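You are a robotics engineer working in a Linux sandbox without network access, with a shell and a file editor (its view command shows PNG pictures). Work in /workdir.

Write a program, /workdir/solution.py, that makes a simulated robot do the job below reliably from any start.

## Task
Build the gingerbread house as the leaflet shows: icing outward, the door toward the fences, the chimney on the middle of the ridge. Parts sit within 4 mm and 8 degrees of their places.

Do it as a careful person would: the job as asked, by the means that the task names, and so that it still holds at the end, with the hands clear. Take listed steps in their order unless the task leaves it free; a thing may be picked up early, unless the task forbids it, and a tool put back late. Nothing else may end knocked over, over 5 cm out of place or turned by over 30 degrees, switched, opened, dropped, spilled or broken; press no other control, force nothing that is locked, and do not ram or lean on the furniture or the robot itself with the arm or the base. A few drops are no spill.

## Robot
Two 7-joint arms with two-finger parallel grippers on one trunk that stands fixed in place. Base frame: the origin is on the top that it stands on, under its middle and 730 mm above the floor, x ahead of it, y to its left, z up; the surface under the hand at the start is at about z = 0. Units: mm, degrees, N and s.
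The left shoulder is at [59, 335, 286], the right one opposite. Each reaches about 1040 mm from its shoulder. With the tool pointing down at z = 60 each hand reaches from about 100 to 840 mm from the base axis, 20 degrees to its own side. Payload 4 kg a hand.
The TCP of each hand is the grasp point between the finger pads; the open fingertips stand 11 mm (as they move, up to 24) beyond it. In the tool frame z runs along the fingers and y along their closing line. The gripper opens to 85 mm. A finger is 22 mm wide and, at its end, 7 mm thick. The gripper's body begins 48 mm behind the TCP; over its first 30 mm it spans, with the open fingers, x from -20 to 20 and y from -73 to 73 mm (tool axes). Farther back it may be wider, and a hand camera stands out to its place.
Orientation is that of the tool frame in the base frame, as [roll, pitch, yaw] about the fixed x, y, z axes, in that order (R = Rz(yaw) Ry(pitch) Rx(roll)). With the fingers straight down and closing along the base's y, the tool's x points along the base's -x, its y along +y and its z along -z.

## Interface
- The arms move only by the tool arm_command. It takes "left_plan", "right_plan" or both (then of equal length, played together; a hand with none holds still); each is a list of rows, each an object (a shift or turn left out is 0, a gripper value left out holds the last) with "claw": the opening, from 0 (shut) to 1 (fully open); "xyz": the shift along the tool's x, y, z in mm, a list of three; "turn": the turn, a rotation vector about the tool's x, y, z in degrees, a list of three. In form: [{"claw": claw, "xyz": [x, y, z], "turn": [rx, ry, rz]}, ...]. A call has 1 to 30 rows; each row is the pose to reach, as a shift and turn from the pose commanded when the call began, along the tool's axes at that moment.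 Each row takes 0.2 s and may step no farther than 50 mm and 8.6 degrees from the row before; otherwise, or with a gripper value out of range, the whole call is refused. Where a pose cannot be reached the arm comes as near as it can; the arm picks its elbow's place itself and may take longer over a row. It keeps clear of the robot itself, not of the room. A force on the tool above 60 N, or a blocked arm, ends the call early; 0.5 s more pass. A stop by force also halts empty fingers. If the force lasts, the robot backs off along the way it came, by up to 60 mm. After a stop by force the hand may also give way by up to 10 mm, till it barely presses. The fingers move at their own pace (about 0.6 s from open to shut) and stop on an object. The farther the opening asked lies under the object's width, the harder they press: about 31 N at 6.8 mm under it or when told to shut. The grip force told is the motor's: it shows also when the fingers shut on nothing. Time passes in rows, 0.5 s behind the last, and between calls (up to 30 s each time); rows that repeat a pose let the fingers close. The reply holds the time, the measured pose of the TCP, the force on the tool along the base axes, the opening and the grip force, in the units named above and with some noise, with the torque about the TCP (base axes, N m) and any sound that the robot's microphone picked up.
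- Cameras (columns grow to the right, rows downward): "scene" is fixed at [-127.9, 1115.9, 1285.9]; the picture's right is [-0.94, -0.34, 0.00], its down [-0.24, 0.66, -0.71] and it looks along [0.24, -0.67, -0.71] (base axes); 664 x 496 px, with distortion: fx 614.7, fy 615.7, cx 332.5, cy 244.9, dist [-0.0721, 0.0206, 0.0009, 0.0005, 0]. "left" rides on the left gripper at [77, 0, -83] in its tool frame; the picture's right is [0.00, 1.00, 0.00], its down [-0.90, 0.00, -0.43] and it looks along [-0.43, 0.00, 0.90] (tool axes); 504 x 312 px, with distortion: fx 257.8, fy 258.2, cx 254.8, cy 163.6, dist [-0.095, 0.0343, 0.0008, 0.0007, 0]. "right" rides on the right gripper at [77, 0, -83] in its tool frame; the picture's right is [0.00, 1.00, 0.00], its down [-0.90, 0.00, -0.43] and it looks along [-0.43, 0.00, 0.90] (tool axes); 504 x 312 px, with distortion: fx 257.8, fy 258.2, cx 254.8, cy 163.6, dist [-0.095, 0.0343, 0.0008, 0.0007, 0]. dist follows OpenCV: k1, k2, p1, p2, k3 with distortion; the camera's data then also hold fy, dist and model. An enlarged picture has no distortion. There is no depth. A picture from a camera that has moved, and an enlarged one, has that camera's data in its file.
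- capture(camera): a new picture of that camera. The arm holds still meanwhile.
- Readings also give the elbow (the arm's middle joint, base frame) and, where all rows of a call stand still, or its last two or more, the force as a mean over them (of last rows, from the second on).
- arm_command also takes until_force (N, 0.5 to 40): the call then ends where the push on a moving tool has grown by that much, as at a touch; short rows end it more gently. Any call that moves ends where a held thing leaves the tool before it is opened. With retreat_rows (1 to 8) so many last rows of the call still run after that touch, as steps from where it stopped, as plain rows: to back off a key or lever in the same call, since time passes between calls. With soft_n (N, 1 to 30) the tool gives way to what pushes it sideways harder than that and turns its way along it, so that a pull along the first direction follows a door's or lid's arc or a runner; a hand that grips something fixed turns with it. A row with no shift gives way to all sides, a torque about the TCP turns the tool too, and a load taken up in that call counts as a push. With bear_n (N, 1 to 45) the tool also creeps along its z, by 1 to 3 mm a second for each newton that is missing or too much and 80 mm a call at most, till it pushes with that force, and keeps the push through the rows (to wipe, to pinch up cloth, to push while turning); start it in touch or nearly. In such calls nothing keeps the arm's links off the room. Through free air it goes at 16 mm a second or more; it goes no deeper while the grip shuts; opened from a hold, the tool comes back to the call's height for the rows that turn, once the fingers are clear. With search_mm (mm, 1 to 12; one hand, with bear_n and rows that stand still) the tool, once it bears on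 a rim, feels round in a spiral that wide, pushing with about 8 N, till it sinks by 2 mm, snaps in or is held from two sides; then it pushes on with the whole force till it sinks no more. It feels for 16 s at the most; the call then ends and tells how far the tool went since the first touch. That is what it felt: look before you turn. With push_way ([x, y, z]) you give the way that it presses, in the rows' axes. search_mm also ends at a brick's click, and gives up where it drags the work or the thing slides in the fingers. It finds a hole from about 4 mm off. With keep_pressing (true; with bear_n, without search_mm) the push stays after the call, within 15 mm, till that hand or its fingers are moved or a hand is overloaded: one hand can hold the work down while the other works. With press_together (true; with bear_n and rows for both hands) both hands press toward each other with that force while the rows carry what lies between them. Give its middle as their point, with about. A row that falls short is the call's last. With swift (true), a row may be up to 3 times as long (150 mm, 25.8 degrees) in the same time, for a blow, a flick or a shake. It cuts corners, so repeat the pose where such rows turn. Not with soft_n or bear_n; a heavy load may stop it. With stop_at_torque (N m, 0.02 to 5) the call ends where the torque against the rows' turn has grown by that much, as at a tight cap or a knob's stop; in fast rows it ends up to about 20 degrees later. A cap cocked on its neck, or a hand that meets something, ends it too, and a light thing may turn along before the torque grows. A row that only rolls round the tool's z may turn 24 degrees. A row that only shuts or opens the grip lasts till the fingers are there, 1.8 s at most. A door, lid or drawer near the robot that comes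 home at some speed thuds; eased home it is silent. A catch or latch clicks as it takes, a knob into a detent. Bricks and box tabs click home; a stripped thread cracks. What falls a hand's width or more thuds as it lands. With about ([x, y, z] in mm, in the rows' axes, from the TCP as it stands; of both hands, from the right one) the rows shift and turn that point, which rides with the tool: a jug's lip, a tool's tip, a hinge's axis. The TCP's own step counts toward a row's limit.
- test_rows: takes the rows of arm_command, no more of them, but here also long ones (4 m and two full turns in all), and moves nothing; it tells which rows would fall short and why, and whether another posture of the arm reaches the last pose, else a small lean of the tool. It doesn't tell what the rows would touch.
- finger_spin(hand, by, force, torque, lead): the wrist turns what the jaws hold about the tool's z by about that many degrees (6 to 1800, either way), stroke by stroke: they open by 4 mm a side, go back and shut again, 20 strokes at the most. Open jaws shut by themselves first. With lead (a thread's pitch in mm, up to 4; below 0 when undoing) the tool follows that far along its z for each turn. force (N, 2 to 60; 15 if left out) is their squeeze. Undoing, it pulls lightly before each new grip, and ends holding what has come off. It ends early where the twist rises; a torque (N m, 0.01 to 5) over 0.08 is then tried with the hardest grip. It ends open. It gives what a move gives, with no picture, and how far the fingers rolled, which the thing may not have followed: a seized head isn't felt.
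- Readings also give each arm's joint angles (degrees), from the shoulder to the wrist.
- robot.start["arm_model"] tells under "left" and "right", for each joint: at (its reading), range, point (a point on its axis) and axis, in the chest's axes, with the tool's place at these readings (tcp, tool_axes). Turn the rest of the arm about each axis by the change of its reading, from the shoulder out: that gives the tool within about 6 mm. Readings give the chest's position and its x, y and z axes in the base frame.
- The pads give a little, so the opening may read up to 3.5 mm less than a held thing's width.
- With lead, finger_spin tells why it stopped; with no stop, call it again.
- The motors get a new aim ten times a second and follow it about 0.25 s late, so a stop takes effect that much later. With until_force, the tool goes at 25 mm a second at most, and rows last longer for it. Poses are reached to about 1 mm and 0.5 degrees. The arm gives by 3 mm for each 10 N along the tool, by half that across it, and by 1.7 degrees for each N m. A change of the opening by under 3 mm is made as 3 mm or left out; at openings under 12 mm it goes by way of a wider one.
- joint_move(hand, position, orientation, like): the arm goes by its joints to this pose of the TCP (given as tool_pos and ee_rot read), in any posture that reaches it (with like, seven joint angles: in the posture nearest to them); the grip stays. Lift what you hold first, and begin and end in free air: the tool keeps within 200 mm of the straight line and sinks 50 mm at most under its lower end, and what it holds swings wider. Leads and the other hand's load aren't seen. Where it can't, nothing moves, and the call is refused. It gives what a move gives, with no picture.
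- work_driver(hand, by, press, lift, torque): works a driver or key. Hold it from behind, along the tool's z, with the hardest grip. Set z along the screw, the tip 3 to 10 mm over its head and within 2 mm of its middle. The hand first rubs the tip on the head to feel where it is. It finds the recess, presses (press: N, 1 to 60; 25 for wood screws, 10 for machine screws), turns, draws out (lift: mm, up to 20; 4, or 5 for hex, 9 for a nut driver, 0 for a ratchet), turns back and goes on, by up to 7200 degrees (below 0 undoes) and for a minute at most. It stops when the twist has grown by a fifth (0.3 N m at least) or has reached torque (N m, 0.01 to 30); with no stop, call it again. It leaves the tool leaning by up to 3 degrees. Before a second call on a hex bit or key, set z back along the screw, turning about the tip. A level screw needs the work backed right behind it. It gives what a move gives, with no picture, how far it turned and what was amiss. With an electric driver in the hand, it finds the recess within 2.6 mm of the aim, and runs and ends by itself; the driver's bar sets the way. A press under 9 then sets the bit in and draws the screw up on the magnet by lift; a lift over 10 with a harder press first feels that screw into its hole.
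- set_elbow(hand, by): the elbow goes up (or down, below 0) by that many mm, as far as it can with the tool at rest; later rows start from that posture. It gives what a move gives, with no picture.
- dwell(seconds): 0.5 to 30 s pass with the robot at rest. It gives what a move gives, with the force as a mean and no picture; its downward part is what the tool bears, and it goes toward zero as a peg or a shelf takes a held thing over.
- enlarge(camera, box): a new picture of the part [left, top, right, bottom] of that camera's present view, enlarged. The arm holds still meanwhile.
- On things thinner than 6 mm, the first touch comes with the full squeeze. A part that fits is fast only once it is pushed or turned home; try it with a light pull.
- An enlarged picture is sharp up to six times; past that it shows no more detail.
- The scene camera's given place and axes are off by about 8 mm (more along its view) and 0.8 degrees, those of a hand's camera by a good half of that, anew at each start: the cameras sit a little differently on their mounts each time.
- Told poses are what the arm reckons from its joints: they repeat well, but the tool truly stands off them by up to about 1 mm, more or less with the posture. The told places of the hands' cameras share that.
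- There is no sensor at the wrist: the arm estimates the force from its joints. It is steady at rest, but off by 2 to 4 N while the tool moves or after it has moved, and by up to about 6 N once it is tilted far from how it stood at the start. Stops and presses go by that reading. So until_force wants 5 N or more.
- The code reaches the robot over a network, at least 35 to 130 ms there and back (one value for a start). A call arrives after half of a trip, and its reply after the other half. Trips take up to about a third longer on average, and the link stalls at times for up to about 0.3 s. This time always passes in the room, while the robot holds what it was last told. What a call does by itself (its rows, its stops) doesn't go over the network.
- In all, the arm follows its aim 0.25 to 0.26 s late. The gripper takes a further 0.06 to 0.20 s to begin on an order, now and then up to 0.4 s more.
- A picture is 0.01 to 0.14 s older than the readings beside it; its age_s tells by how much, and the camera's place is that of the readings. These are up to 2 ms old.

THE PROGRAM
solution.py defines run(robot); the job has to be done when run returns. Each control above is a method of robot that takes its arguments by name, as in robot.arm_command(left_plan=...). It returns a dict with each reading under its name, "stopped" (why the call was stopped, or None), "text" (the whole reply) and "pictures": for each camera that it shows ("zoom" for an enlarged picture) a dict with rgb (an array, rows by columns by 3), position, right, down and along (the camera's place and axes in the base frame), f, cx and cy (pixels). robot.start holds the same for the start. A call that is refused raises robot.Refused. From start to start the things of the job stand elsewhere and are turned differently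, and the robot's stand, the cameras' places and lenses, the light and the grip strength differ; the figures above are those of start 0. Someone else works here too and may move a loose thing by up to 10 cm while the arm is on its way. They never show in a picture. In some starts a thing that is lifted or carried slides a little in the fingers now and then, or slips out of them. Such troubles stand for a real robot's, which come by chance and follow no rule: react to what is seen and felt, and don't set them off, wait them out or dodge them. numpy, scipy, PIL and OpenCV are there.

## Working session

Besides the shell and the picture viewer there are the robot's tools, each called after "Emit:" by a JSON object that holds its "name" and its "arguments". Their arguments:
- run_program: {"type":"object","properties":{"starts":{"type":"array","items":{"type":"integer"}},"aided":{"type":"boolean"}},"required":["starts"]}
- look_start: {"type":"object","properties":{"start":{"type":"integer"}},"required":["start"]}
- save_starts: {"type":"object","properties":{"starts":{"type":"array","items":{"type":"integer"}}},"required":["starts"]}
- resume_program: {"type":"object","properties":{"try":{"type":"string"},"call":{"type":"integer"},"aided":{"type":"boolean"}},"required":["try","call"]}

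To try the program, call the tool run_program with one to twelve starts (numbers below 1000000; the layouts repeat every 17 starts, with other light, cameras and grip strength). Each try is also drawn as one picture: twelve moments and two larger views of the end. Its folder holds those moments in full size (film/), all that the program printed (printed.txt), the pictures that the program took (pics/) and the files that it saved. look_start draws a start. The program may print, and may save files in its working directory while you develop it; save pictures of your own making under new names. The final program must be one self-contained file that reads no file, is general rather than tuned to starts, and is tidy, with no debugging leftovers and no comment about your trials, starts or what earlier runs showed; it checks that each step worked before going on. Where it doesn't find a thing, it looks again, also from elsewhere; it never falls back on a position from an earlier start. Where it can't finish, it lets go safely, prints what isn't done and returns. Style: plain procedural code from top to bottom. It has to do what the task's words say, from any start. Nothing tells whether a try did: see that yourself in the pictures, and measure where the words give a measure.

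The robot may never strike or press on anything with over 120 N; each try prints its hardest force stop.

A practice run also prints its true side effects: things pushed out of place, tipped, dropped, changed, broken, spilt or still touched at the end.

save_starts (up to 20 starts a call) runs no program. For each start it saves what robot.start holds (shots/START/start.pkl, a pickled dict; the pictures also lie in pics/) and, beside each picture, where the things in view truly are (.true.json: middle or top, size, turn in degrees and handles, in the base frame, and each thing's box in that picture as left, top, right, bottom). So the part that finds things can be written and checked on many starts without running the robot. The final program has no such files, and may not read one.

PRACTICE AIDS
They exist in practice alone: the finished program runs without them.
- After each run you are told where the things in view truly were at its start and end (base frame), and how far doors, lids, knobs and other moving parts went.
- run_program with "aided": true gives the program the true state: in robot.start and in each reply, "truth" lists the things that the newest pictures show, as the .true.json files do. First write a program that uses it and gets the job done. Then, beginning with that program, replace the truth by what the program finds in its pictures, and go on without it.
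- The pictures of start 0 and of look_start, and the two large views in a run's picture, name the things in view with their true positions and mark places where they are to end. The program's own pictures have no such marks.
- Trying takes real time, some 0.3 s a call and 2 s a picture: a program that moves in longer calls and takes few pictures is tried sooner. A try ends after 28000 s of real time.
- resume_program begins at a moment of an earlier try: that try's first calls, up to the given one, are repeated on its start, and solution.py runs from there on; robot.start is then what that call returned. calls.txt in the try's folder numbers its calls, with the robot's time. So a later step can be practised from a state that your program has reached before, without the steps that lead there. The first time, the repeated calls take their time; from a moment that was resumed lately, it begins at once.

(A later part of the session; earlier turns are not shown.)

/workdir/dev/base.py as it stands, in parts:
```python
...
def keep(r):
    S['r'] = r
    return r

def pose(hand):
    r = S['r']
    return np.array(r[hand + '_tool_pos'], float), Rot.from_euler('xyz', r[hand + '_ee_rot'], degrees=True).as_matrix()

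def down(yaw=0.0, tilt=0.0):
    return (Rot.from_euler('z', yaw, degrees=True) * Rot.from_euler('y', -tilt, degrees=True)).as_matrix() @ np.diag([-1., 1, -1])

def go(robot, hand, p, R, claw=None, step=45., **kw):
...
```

View /workdir/runs/003_start0/film.png

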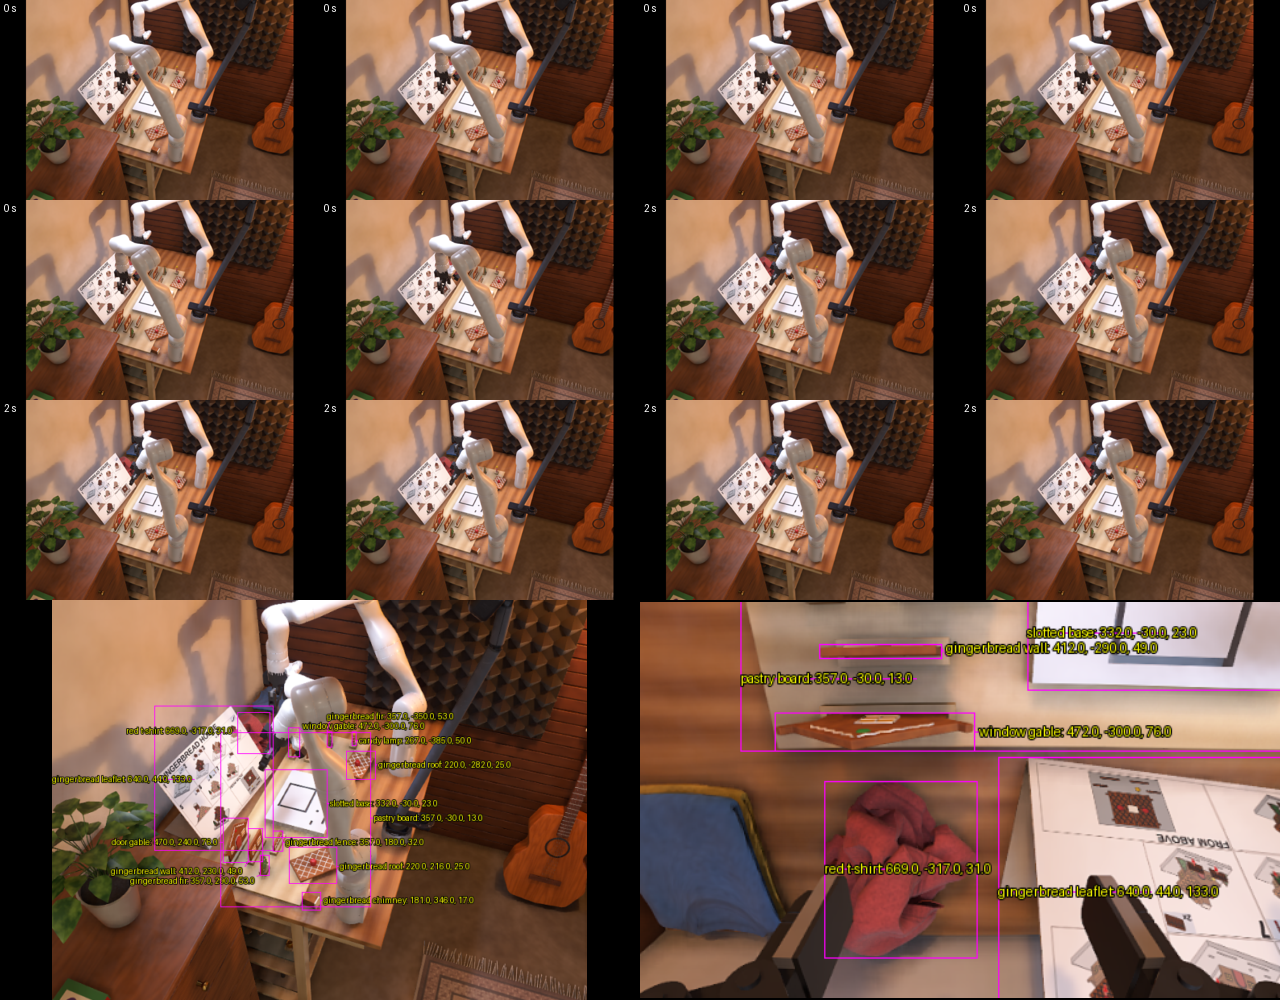

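```bash
cd /workdir; cat > dev/mont.py <<'EOF'
import sys, cv2, numpy as np
# usage: mont.py out cols scale rot files...
out, cols, sc, rot = sys.argv[1], int(sys.argv[2]), float(sys.argv[3]), int(sys.argv[4])
ims=[]
for f in sys.argv[5:]:
    im=cv2.imread(f)
    if rot: im=im[::-1,::-1].copy()
    im=cv2.resize(im,None,fx=sc,fy=sc,interpolation=cv2.INTER_CUBIC if sc>1 else cv2.INTER_AREA)
    cv2.putText(im,f.split('/')[-1][:-4],(3,12),0,0.45,(0,255,0),1)
    ims.append(im)
h=max(i.shape[0] for i in ims); w=max(i.shape[1] for i in ims)
rows=(len(ims)+cols-1)//cols
M=np.zeros((rows*h,cols*w,3),np.uint8)
for k,i in enumerate(ims): M[k//cols*h:k//cols*h+i.shape[0],k%cols*w:k%cols*w+i.shape[1]]=i
cv2.imwrite(out,M)
EOF
P=runs/003_start0/pics; python3 dev/mont.py /tmp/a.png 3 1 1 $P/008_zoom.png $P/007_zoom.png $P/006_zoom.png $P/005_zoom.png $P/004_zoom.png $P/003_zoom.png $P/002_left.png
```

```text
(no output)
```

View /tmp/a.png

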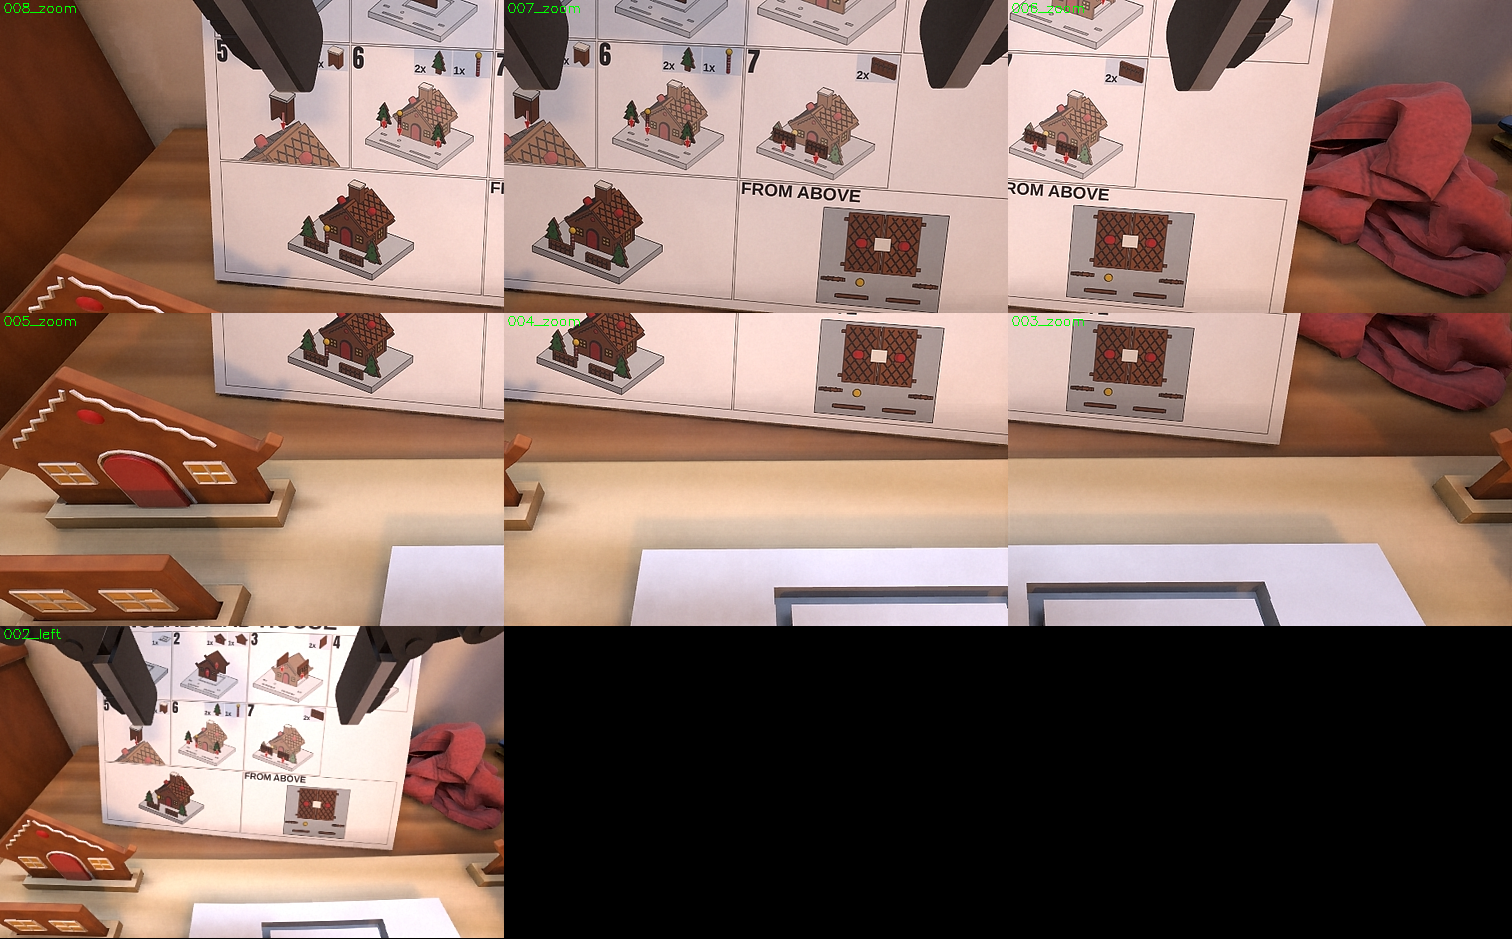

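```bash
cd /workdir; cat >> dev/base.py <<'EOF'

CAMP = np.array([77., 0, -83])
CAMA = np.array([-0.43, 0, 0.903])

def zoom_at(robot, hand, pt, half):
    p, R = pose(hand)
    c = p + R @ CAMP
    v = R.T @ (np.array(pt, float) - c)
    x, y, z = v[1], v @ np.array([-0.903, 0, -0.43]), v @ CAMA
    r2 = (x * x + y * y) / z / z
    k = 1 - 0.095 * r2 + 0.0343 * r2 * r2
    u, w = 254.8 + 257.8 * x / z * k, 163.6 + 258.2 * y / z * k
    h = max(half * 258 / z, 42)
    u = np.clip(u, h, 504 - h); w = np.clip(w, h * .62, 312 - h * .62)
    return robot.enlarge(camera=hand, box=[int(u - h), int(w - h * .62), int(u + h), int(w + h * .62)])

def look(robot, hand, pt, dist, yaw=0., pitch=0., off=12.):
    """camera looks at pt from dist; pitch: view's angle from straight down, toward yaw"""
    R = down(yaw, pitch - 25.5 + off)
    a = (Rot.from_euler('z', yaw, degrees=True) * Rot.from_euler('y', -pitch, degrees=True)).apply([0, 0, -1.])
    p = np.array(pt, float) - a * dist - R @ CAMP
    r = go(robot, hand, p, R)
    print('look', pt, p.round(), r[hand + '_tool_pos'], r[hand + '_ee_rot'])
    return r
EOF
cat > dev/e2.py <<'EOF'
def run(robot):
    keep(robot.start)
    go(robot, 'left', [430, 44, 330], down(0, 42))
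    robot.dwell(seconds=0.5)
    robot.capture(camera='left')
    Rz = Rot.from_euler('z', -7, degrees=True).as_matrix()
    for z, ys in ((195, (150, 50, -50, -150)), (120, (150, 50, -50)), (45, (100, -100))):
        for y in ys:
            pt = np.array([630, 44, 0]) + Rz @ np.array([(z - 133) * .55, y, z])
            zoom_at(robot, 'left', pt, 75)
    # base
    look(robot, 'left', [332, -30, 34], 330, 0, 0)
    robot.dwell(seconds=0.5)
    robot.capture(camera='left')
    for pt in ([260, 40, 34], [260, -100, 34], [310, 30, 34], [310, -90, 34], [400, 30, 34], [400, -90, 34]):
        zoom_at(robot, 'left', pt, 70)
    look(robot, 'left', [330, 250, 30], 400, 0, 0)
    robot.dwell(seconds=0.5)
    robot.capture(camera='left')
    for pt in ([220, 216, 20], [181, 346, 17], [357, 180, 20], [357, 290, 20], [412, 230, 20], [470, 240, 20]):
        zoom_at(robot, 'left', pt, 70)
    look(robot, 'left', [440, 240, 70], 330, 0, 45)
    robot.dwell(seconds=0.5)
    robot.capture(camera='left')
    for pt in ([357, 180, 30], [357, 290, 50], [412, 230, 50], [470, 290, 90], [470, 190, 90], [470, 240, 110]):
        zoom_at(robot, 'left', pt, 70)
    look(robot, 'right', [330, -300, 30], 400, 0, 0)
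    robot.dwell(seconds=0.5)
    robot.capture(camera='right')
    for pt in ([220, -282, 20], [267, -385, 50]):
        zoom_at(robot, 'right', pt, 70)
    look(robot, 'right', [400, -300, 70], 330, 0, 40)
    robot.dwell(seconds=0.5)
    robot.capture(camera='right')
    for pt in ([357, -240, 30], [357, -350, 50], [412, -290, 50], [470, -300, 90], [267, -385, 50]):
        zoom_at(robot, 'right', pt, 70)
EOF
cat dev/base.py dev/e2.py > solution.py
```

```text
(no output)
```

Emit:
{"name": "run_program", "arguments": {"starts": [0]}}

```text
start 0: the program ran to its end; ended at 21 s after 52 calls; force stops 0; side effects: none; picture: runs/004_start0/film.png
truly, at the start (base frame, mm): door gable middle [470.0, 240.0, 76.0], turned -90.0 degrees; window gable middle [472.0, -300.0, 76.0], turned -90.0 degrees; gingerbread wall middle [412.0, 230.0, 49.0], turned -90.0 degrees; gingerbread wall middle [412.0, -290.0, 49.0], turned -90.0 degrees; gingerbread fir middle [357.0, 290.0, 53.0], turned -90.0 degrees; gingerbread fir middle [357.0, -350.0, 53.0], turned -90.0 degrees; gingerbread fence middle [357.0, 180.0, 32.0], turned -90.0 degrees; gingerbread fence middle [357.0, -240.0, 32.0], turned -90.0 degrees; gingerbread roof middle [220.0, 216.0, 25.0], turned 135.0 degrees; gingerbread roof middle [220.0, -282.0, 25.0], turned -8.0 degrees; gingerbread chimney middle [181.0, 346.0, 17.0], turned 172.0 degrees; candy lamp middle [267.0, -385.0, 50.0], turned -90.0 degrees; gingerbread leaflet middle [640.0, 44.0, 133.0], turned -97.0 degrees; red t-shirt middle [669.0, -317.0, 31.0], its own corners (two of the hem, then the upper outer ends) [[646.0, -346.0, 1.0], [654.0, -283.0, 1.0], [645.0, -230.0, 1.0], [707.0, -356.0, 1.0]], the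 middle of its top edge [681.0, -295.0, 58.0], 20% lying open; slotted base middle [332.0, -30.0, 23.0], turned -90.0 degrees; pastry board middle [357.0, -30.0, 13.0], turned -90.0 degrees
truly, at the end (base frame, mm): door gable middle [470.0, 240.0, 76.0], turned -90.0 degrees; window gable middle [472.0, -300.0, 76.0], turned -90.0 degrees; gingerbread wall middle [412.0, 230.0, 49.0], turned -90.0 degrees; gingerbread wall middle [412.0, -290.0, 49.0], turned -90.0 degrees; gingerbread fir middle [357.0, 290.0, 53.0], turned -90.0 degrees; gingerbread fir middle [357.0, -350.0, 53.0], turned -90.0 degrees; gingerbread fence middle [357.0, 180.0, 32.0], turned -90.0 degrees; gingerbread fence middle [357.0, -240.0, 32.0], turned -90.0 degrees; gingerbread roof middle [220.0, 216.0, 25.0], turned 135.0 degrees; gingerbread roof middle [220.0, -282.0, 25.0], turned -8.0 degrees; gingerbread chimney middle [181.0, 346.0, 17.0], turned 172.0 degrees; candy lamp middle [267.0, -385.0, 50.0], turned -90.0 degrees; slotted base middle [332.0, -30.0, 23.0], turned -90.0 degrees; pastry board middle [357.0, -30.0, 13.0], turned -90.0 degrees; gingerbread leaflet middle [640.0, 44.0, 133.0], turned -97.0 degrees
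look [332, -30, 34] [387. -30. 265.] [387.9, -30.2, 265.6] [-180.0, -13.7, 179.8]
look [330, 250, 30] [385. 250. 331.] [385.7, 249.6, 331.0] [-180.0, -13.6, 179.8]
look [440, 240, 70] [316. 240. 273.] [316.4, 240.2, 272.5] [-180.0, 31.5, 180.0]
look [330, -300, 30] [ 385. -300.  331.] [385.5, -299.4, 332.1] [-179.8, -13.1, 179.9]
look [400, -300, 70] [ 294. -300.  283.] [293.5, -300.3, 283.3] [180.0, 27.0, 179.9]
```

```bash
cd /workdir; P=runs/004_start0/pics; ls $P/*.png | xargs -n1 basename | tr '\n' ' '; python3 dev/mont.py /tmp/a.png 3 1 1 $P/00[4-9]_zoom.png $P/01[0-2]_zoom.png;  python3 dev/mont.py /tmp/b.png 3 1 1 $P/01[5-9]_*.png $P/02[0-1]_*.png; python3 dev/mont.py /tmp/c.png 3 1 1 $P/02[4-9]_*.png $P/030_*.png;  python3 dev/mont.py /tmp/d.png 3 1 1 $P/03[3-9]_*.png; python3 dev/mont.py /tmp/e.png 3 1 1 $P/04*_*.png $P/05*_*.png
```

```text
000_left.png 000_right.png 000_scene.png 003_left.png 004_zoom.png 005_zoom.png 006_zoom.png 007_zoom.png 008_zoom.png 009_zoom.png 010_zoom.png 011_zoom.png 012_zoom.png 016_left.png 017_zoom.png 018_zoom.png 019_zoom.png 020_zoom.png 021_zoom.png 022_zoom.png 026_left.png 027_zoom.png 028_zoom.png 029_zoom.png 030_zoom.png 031_zoom.png 032_zoom.png 035_left.png 036_zoom.png 037_zoom.png 038_zoom.png 039_zoom.png 040_zoom.png 041_zoom.png 045_right.png 046_zoom.png 047_zoom.png 050_right.png 051_zoom.png 052_zoom.png 053_zoom.png 054_zoom.png 055_zoom.png 
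```

View /tmp/a.png

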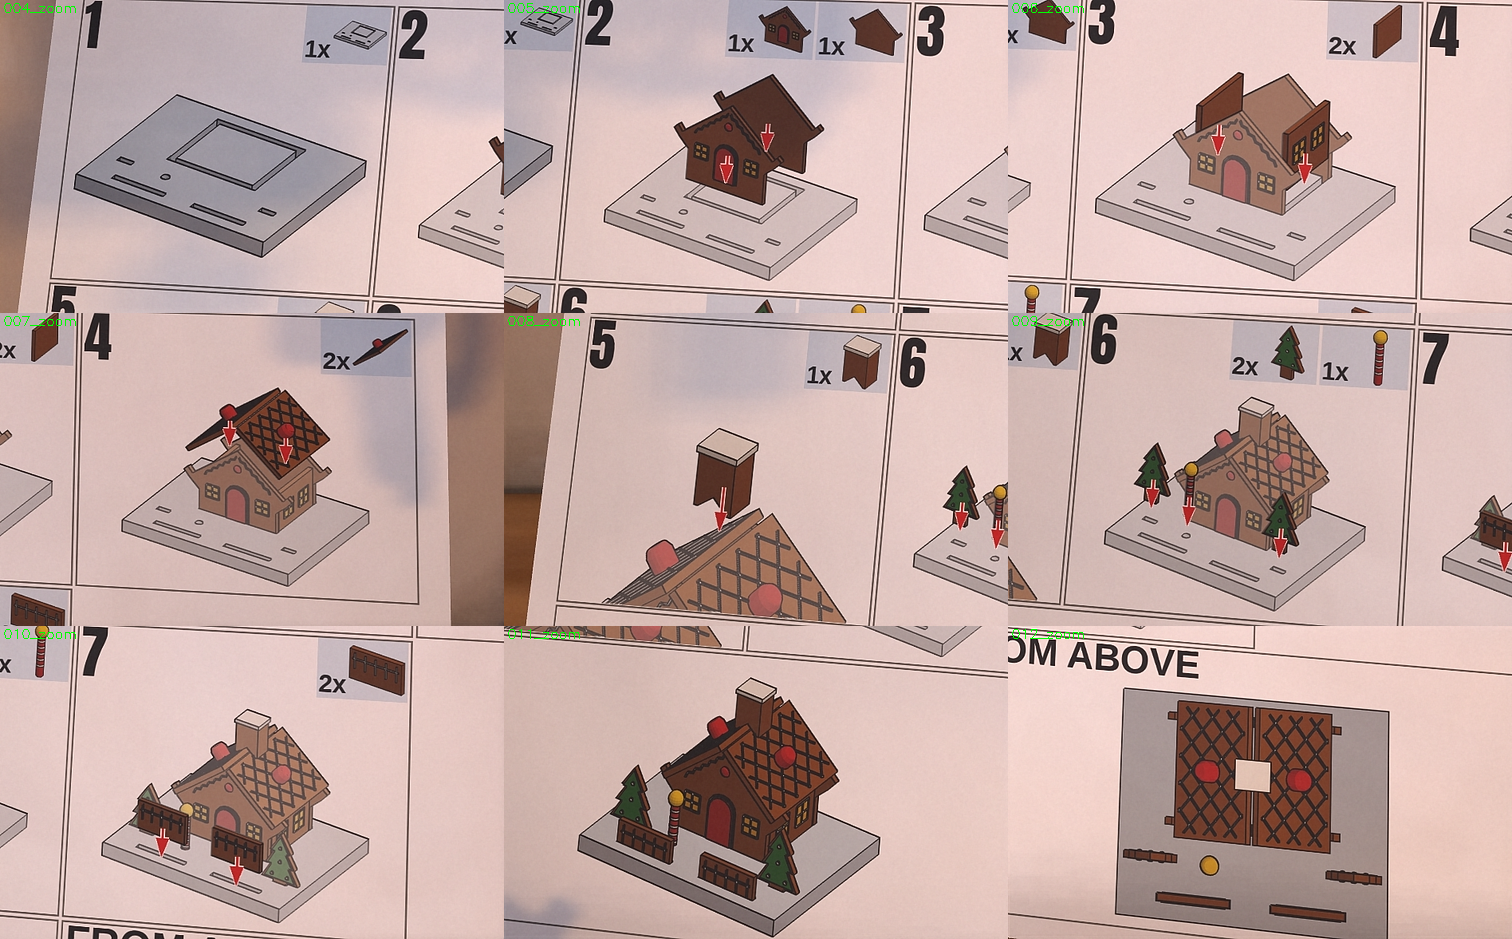

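View /tmp/b.png

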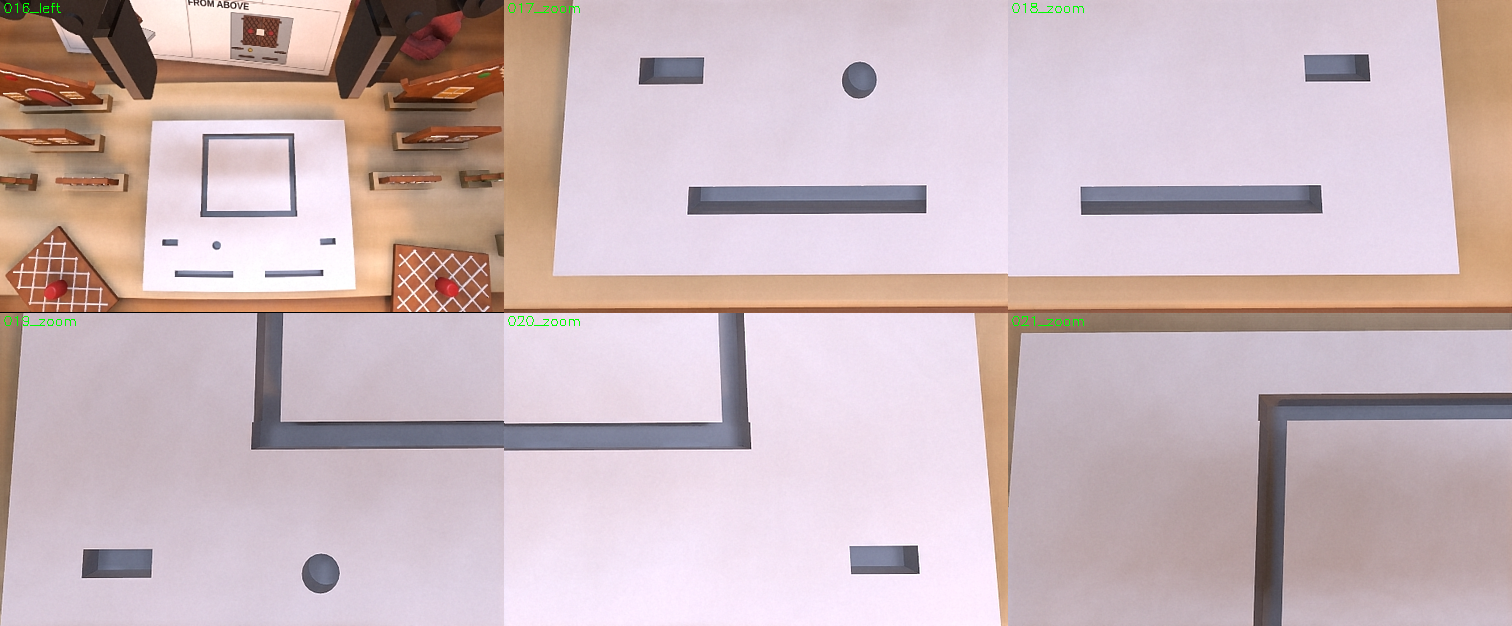

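View /tmp/c.png

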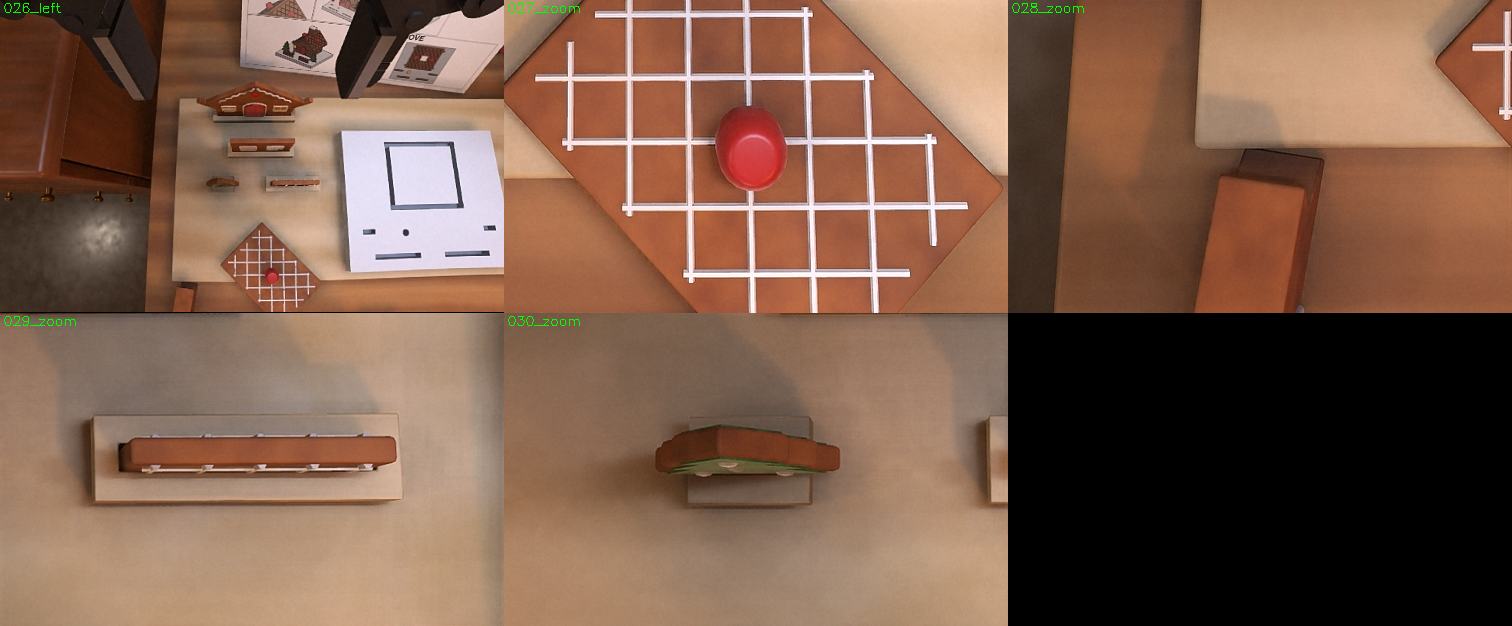

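View /tmp/d.png

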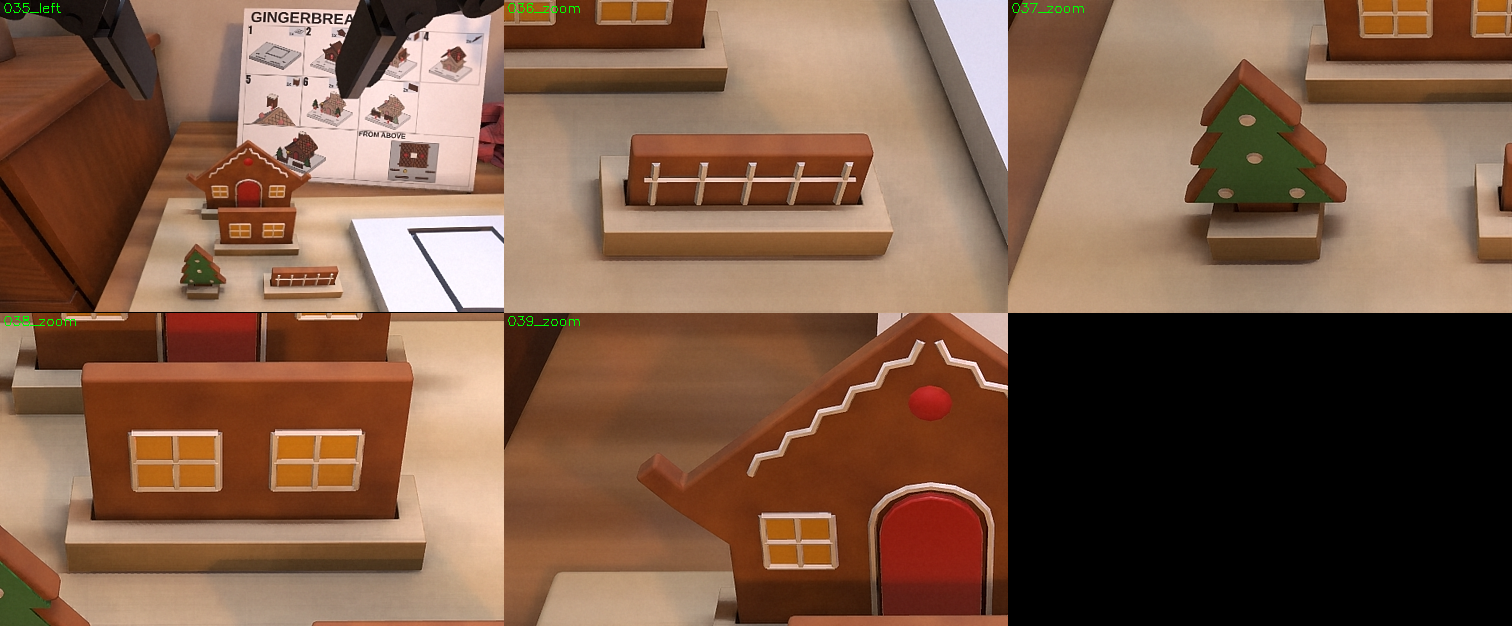

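View /tmp/e.png

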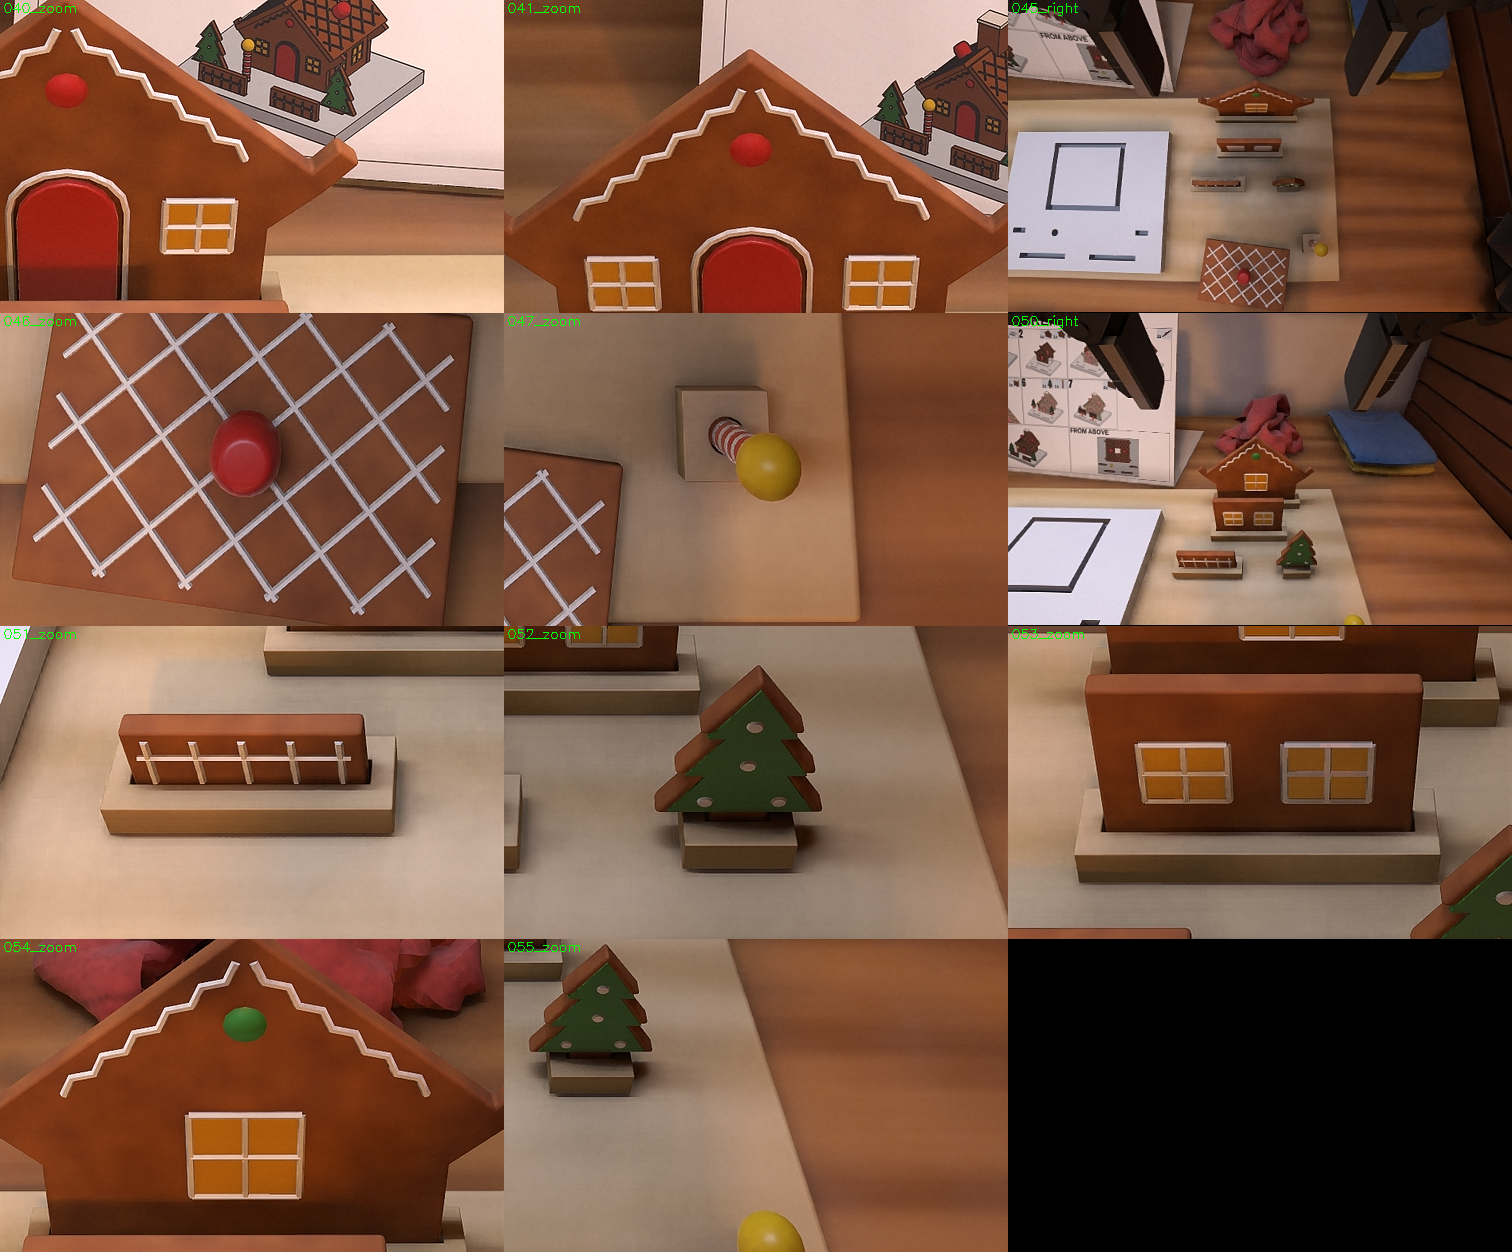

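```bash
cd /workdir; cat > dev/vis.py <<'EOF'
import json, cv2, numpy as np
from scipy.spatial.transform import Rotation as Rot
from scipy.optimize import least_squares
from scipy.ndimage import map_coordinates

def load(path):
    c = json.load(open(path + '.json'))
    c['rgb'] = cv2.imread(path + '.png')[..., ::-1].copy()
    return c

def cam(c, d=np.zeros(6)):
    A = np.array([c['right'], c['down'], c['along']], float).T
    U, _, V = np.linalg.svd(A); A = U @ V
    return np.array(c['position'], float) + A @ d[:3], A @ Rot.from_rotvec(d[3:], degrees=True).as_matrix()

def proj(c, P, d=np.zeros(6)):
    p, A = cam(c, d)
    v = (np.asarray(P, float) - p) @ A
    x, y = v[..., 0] / v[..., 2], v[..., 1] / v[..., 2]
    if 'dist' in c:
        k1, k2, p1, p2, k3 = c['dist']
        r2 = x * x + y * y
        k = 1 + k1 * r2 + k2 * r2 * r2 + k3 * r2 ** 3
        x, y = x * k + 2 * p1 * x * y + p2 * (r2 + 2 * x * x), y * k + p1 * (r2 + 2 * y * y) + 2 * p2 * x * y
    return np.stack([c['f'] * x + c['cx'], c.get('fy', c['f']) * y + c['cy']], -1)

def rect(c, o, ex, ey, xs, ys, d=np.zeros(6)):
    X, Y = np.meshgrid(xs, ys)
    P = np.array(o, float) + X[..., None] * np.array(ex, float) + Y[..., None] * np.array(ey, float)
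    uv = proj(c, P, d).astype(np.float32)
    return cv2.remap(c['rgb'], uv[..., 0], uv[..., 1], cv2.INTER_CUBIC)
EOF
cat > /tmp/m.py <<'EOF'
import sys; sys.path.insert(0,'/workdir/dev')
from vis import *
P='/workdir/runs/004_start0/pics/'
cs=[load(P+f'{i:03d}_zoom') for i in range(17,23)]
# outer edges -> camera correction
def edge_pts(c,a,b,d,rng):
    t=np.linspace(.03,.97,60)[:,None]; W=np.array(a)*(1-t)+np.array(b)*t
    uv=proj(c,W,d); e=uv[-1]-uv[0]; n=np.array([-e[1],e[0]])/np.linalg.norm(e)
    s=np.arange(-rng,rng+.1,.5); out=[]
    B=cv2.GaussianBlur(c['rgb'][...,2].astype(float),(0,0),.8)
    for w,u in zip(W,uv):
        q=u+s[:,None]*n
        if q.min()<2 or q[:,0].max()>501 or q[:,1].max()>310: continue
        g=np.abs(np.gradient(map_coordinates(B,q.T[::-1],order=1))); k=g.argmax()
        if 0<k<len(s)-1 and g[k]>3:
            o=s[k]+.5*.5*(g[k-1]-g[k+1])/(g[k-1]-2*g[k]+g[k+1]-1e-9)
            out.append((w,u+o*n,n))
    return out
C=[[224.5,100,34],[224.5,-160,34],[439.5,-160,34],[439.5,100,34]]
d=np.zeros(6)
for rng in (25,6,3):
    M=[(c,edge_pts(c,C[i],C[(i+1)%4],d,rng)) for c in cs for i in range(4)]
    M=[(c,np.array([x[0] for x in m]),np.array([x[1] for x in m]),np.array([x[2] for x in m])) for c,m in M if m]
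    r=least_squares(lambda d:np.concatenate([((proj(c,W,d)-U)*N).sum(1) for c,W,U,N in M]),d,loss='cauchy')
    d=r.x; print(d.round(2),np.median(abs(r.fun)),len(r.fun))
xs=np.arange(-135,135,.2); ys=np.arange(-112,112,.2)
acc=np.zeros((len(ys),len(xs),3),np.uint8)
for c in cs:
    im=rect(c,[332,-30,34],[0,-1,0],[-1,0,0],xs,ys,d)
    m=cv2.erode((im.sum(2)>0).astype(np.uint8),np.ones((9,9)))>0
    acc[m]=im[m]
cv2.imwrite('/tmp/a.png',acc[...,::-1])
g=acc[...,0].astype(float)
m=((g<135)&(g>0)).astype(np.uint8); m[:60]=0;m[-60:]=0;m[:,:60]=0;m[:,-60:]=0
n,l,st,ce=cv2.connectedComponentsWithStats(m)
for i in range(1,n):
    if st[i,4]>500:
        x,y,w,h=st[i,:4]; print('y',-(xs[x]-.1),-(xs[x+w-1]+.1),'x',-(ys[y]-.1),-(ys[y+h-1]+.1))
for nm,line,ax in (('row',m[np.searchsorted(ys,-30)],xs),('col',m[:,np.searchsorted(xs,0)],ys)):
    print(nm,-ax[np.nonzero(np.diff(line.astype(int)))[0]]-.1)
EOF
python3 /tmp/m.py
```

```text
[-2.13 -0.6   0.24  0.17  0.17  0.13] 0.09303064295878286 109
[-1.92 -0.49  0.37  0.2   0.14  0.11] 0.11432871798719119 227
[-1.92 -0.46  0.38  0.2   0.14  0.11] 0.08596395328184808 238
y 60.90000000000422 -60.89999999998887 x 88.89999999999966 23.099999999998737
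y 60.90000000000422 -60.89999999998887 x 20.299999999998697 -18.90000000000186
y 107.90000000000154 88.10000000000267 x -46.10000000000226 -53.90000000000234
y -88.09999999998732 -107.89999999998619 x -46.10000000000226 -53.90000000000234
y 45.300000000005106 34.500000000005706 x -47.700000000002284 -58.300000000002434
y 90.9000000000025 19.10000000000658 x -83.10000000000278 -90.90000000000288
y -19.099999999991233 -90.89999999998716 x -83.10000000000278 -90.90000000000288
row [ 60.3  52.5 -52.7 -60.3]
col [ 88.9  81.1 -11.1 -18.7]
```

View /tmp/a.png

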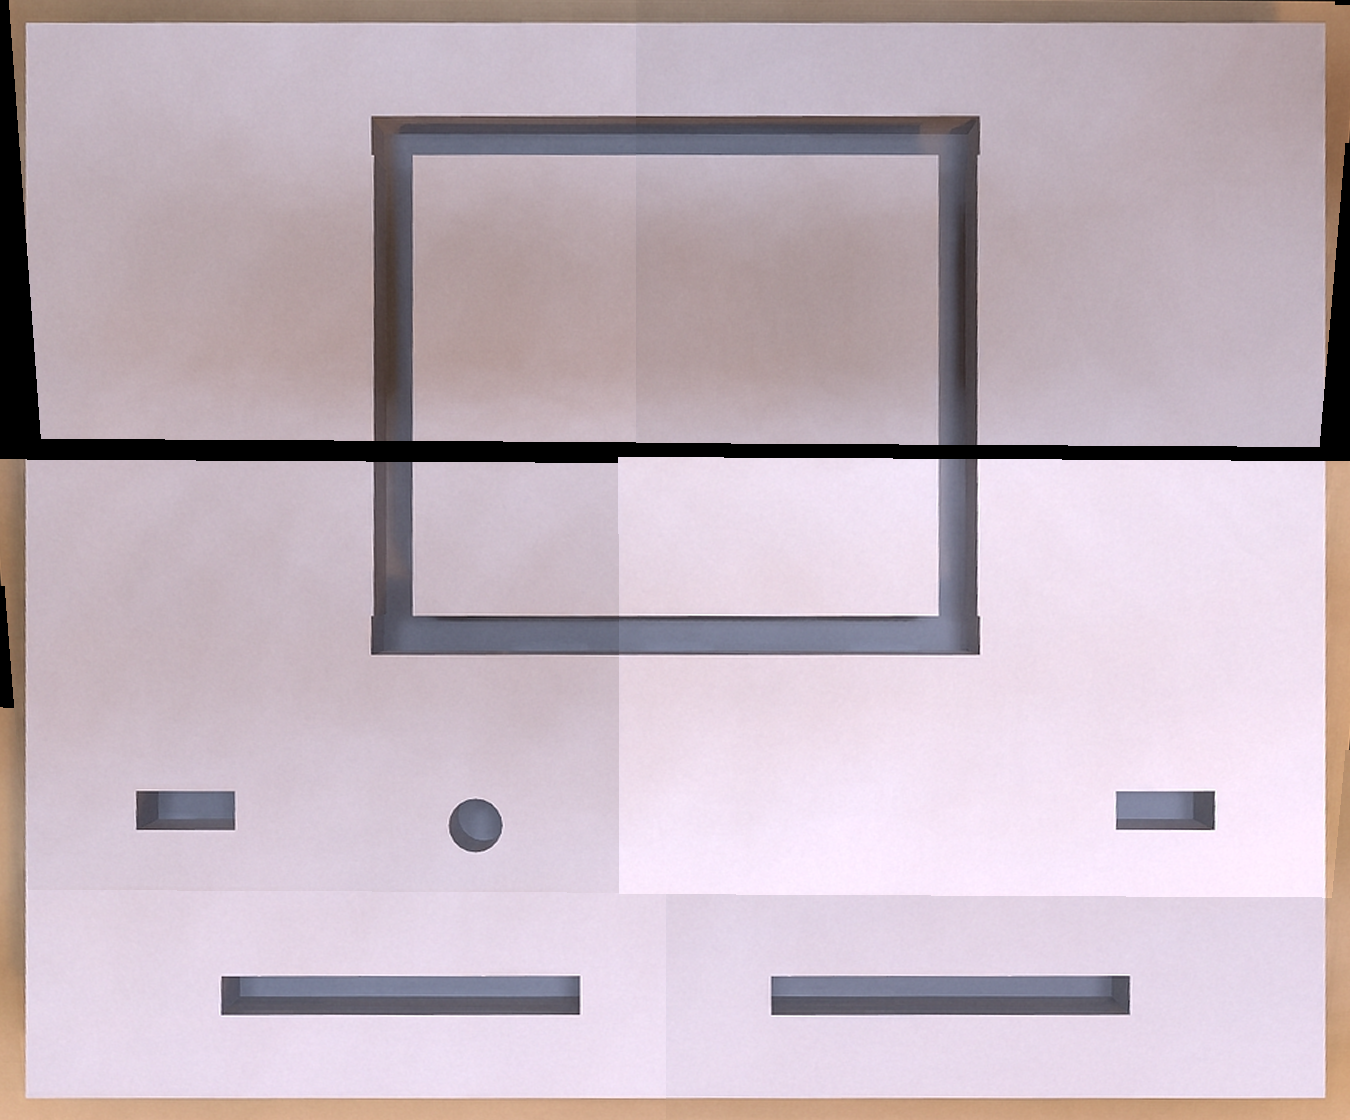

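```bash
cd /workdir; ls dev runs
```

```text
dev:
base.py
e1.py
e2.py
mont.py
vis.py

runs:
002_start1
003_start0
004_start0
```

```bash
cd /workdir; cat > /tmp/m2.py <<'EOF'
import sys; sys.path.insert(0,'/workdir/dev')
from vis import *
P='/workdir/runs/004_start0/pics/'
d=np.array([-1.92,-0.46,0.38,0.2,0.14,0.11])
def face(ids,o,w,h,res,d=d):
    xs=np.arange(-w,w,res); ys=np.arange(h,-4,-res)
    acc=np.zeros((len(ys),len(xs),3),np.uint8)
    for i in ids:
        im=rect(load(P+f'{i:03d}_zoom'),o,[0,-1,0],[0,0,1],xs,ys,d)
        m=cv2.erode((im.sum(2)>0).astype(np.uint8),np.ones((9,9)))>0
        acc[m]=im[m]
    acc=acc[...,::-1].copy()
    for x in range(-w//10*10+10,w,10):
        u=int(round((x+w)/res)); acc[::4,u]=(255,255,0); cv2.putText(acc,str(x),(u+2,10),0,.35,(255,255,0))
    for y in range(0,h,10):
        v=int(round((h-y)/res)); acc[v,::4]=(255,255,0); cv2.putText(acc,str(y),(2,v-2),0,.35,(255,255,0))
    return acc
cv2.imwrite('/tmp/a.png',face([39,40,41],[468.5,240,12],90,135,.125))
a=face([37],[353.5,290,12],32,90,.125); b=face([36],[353.5,180,12],42,90,.125); c=face([38],[408.5,230,12],52,90,.125)
cv2.imwrite('/tmp/b.png',np.hstack([a,b,c]))
EOF
python3 /tmp/m2.py
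```

```text
(no output)
```

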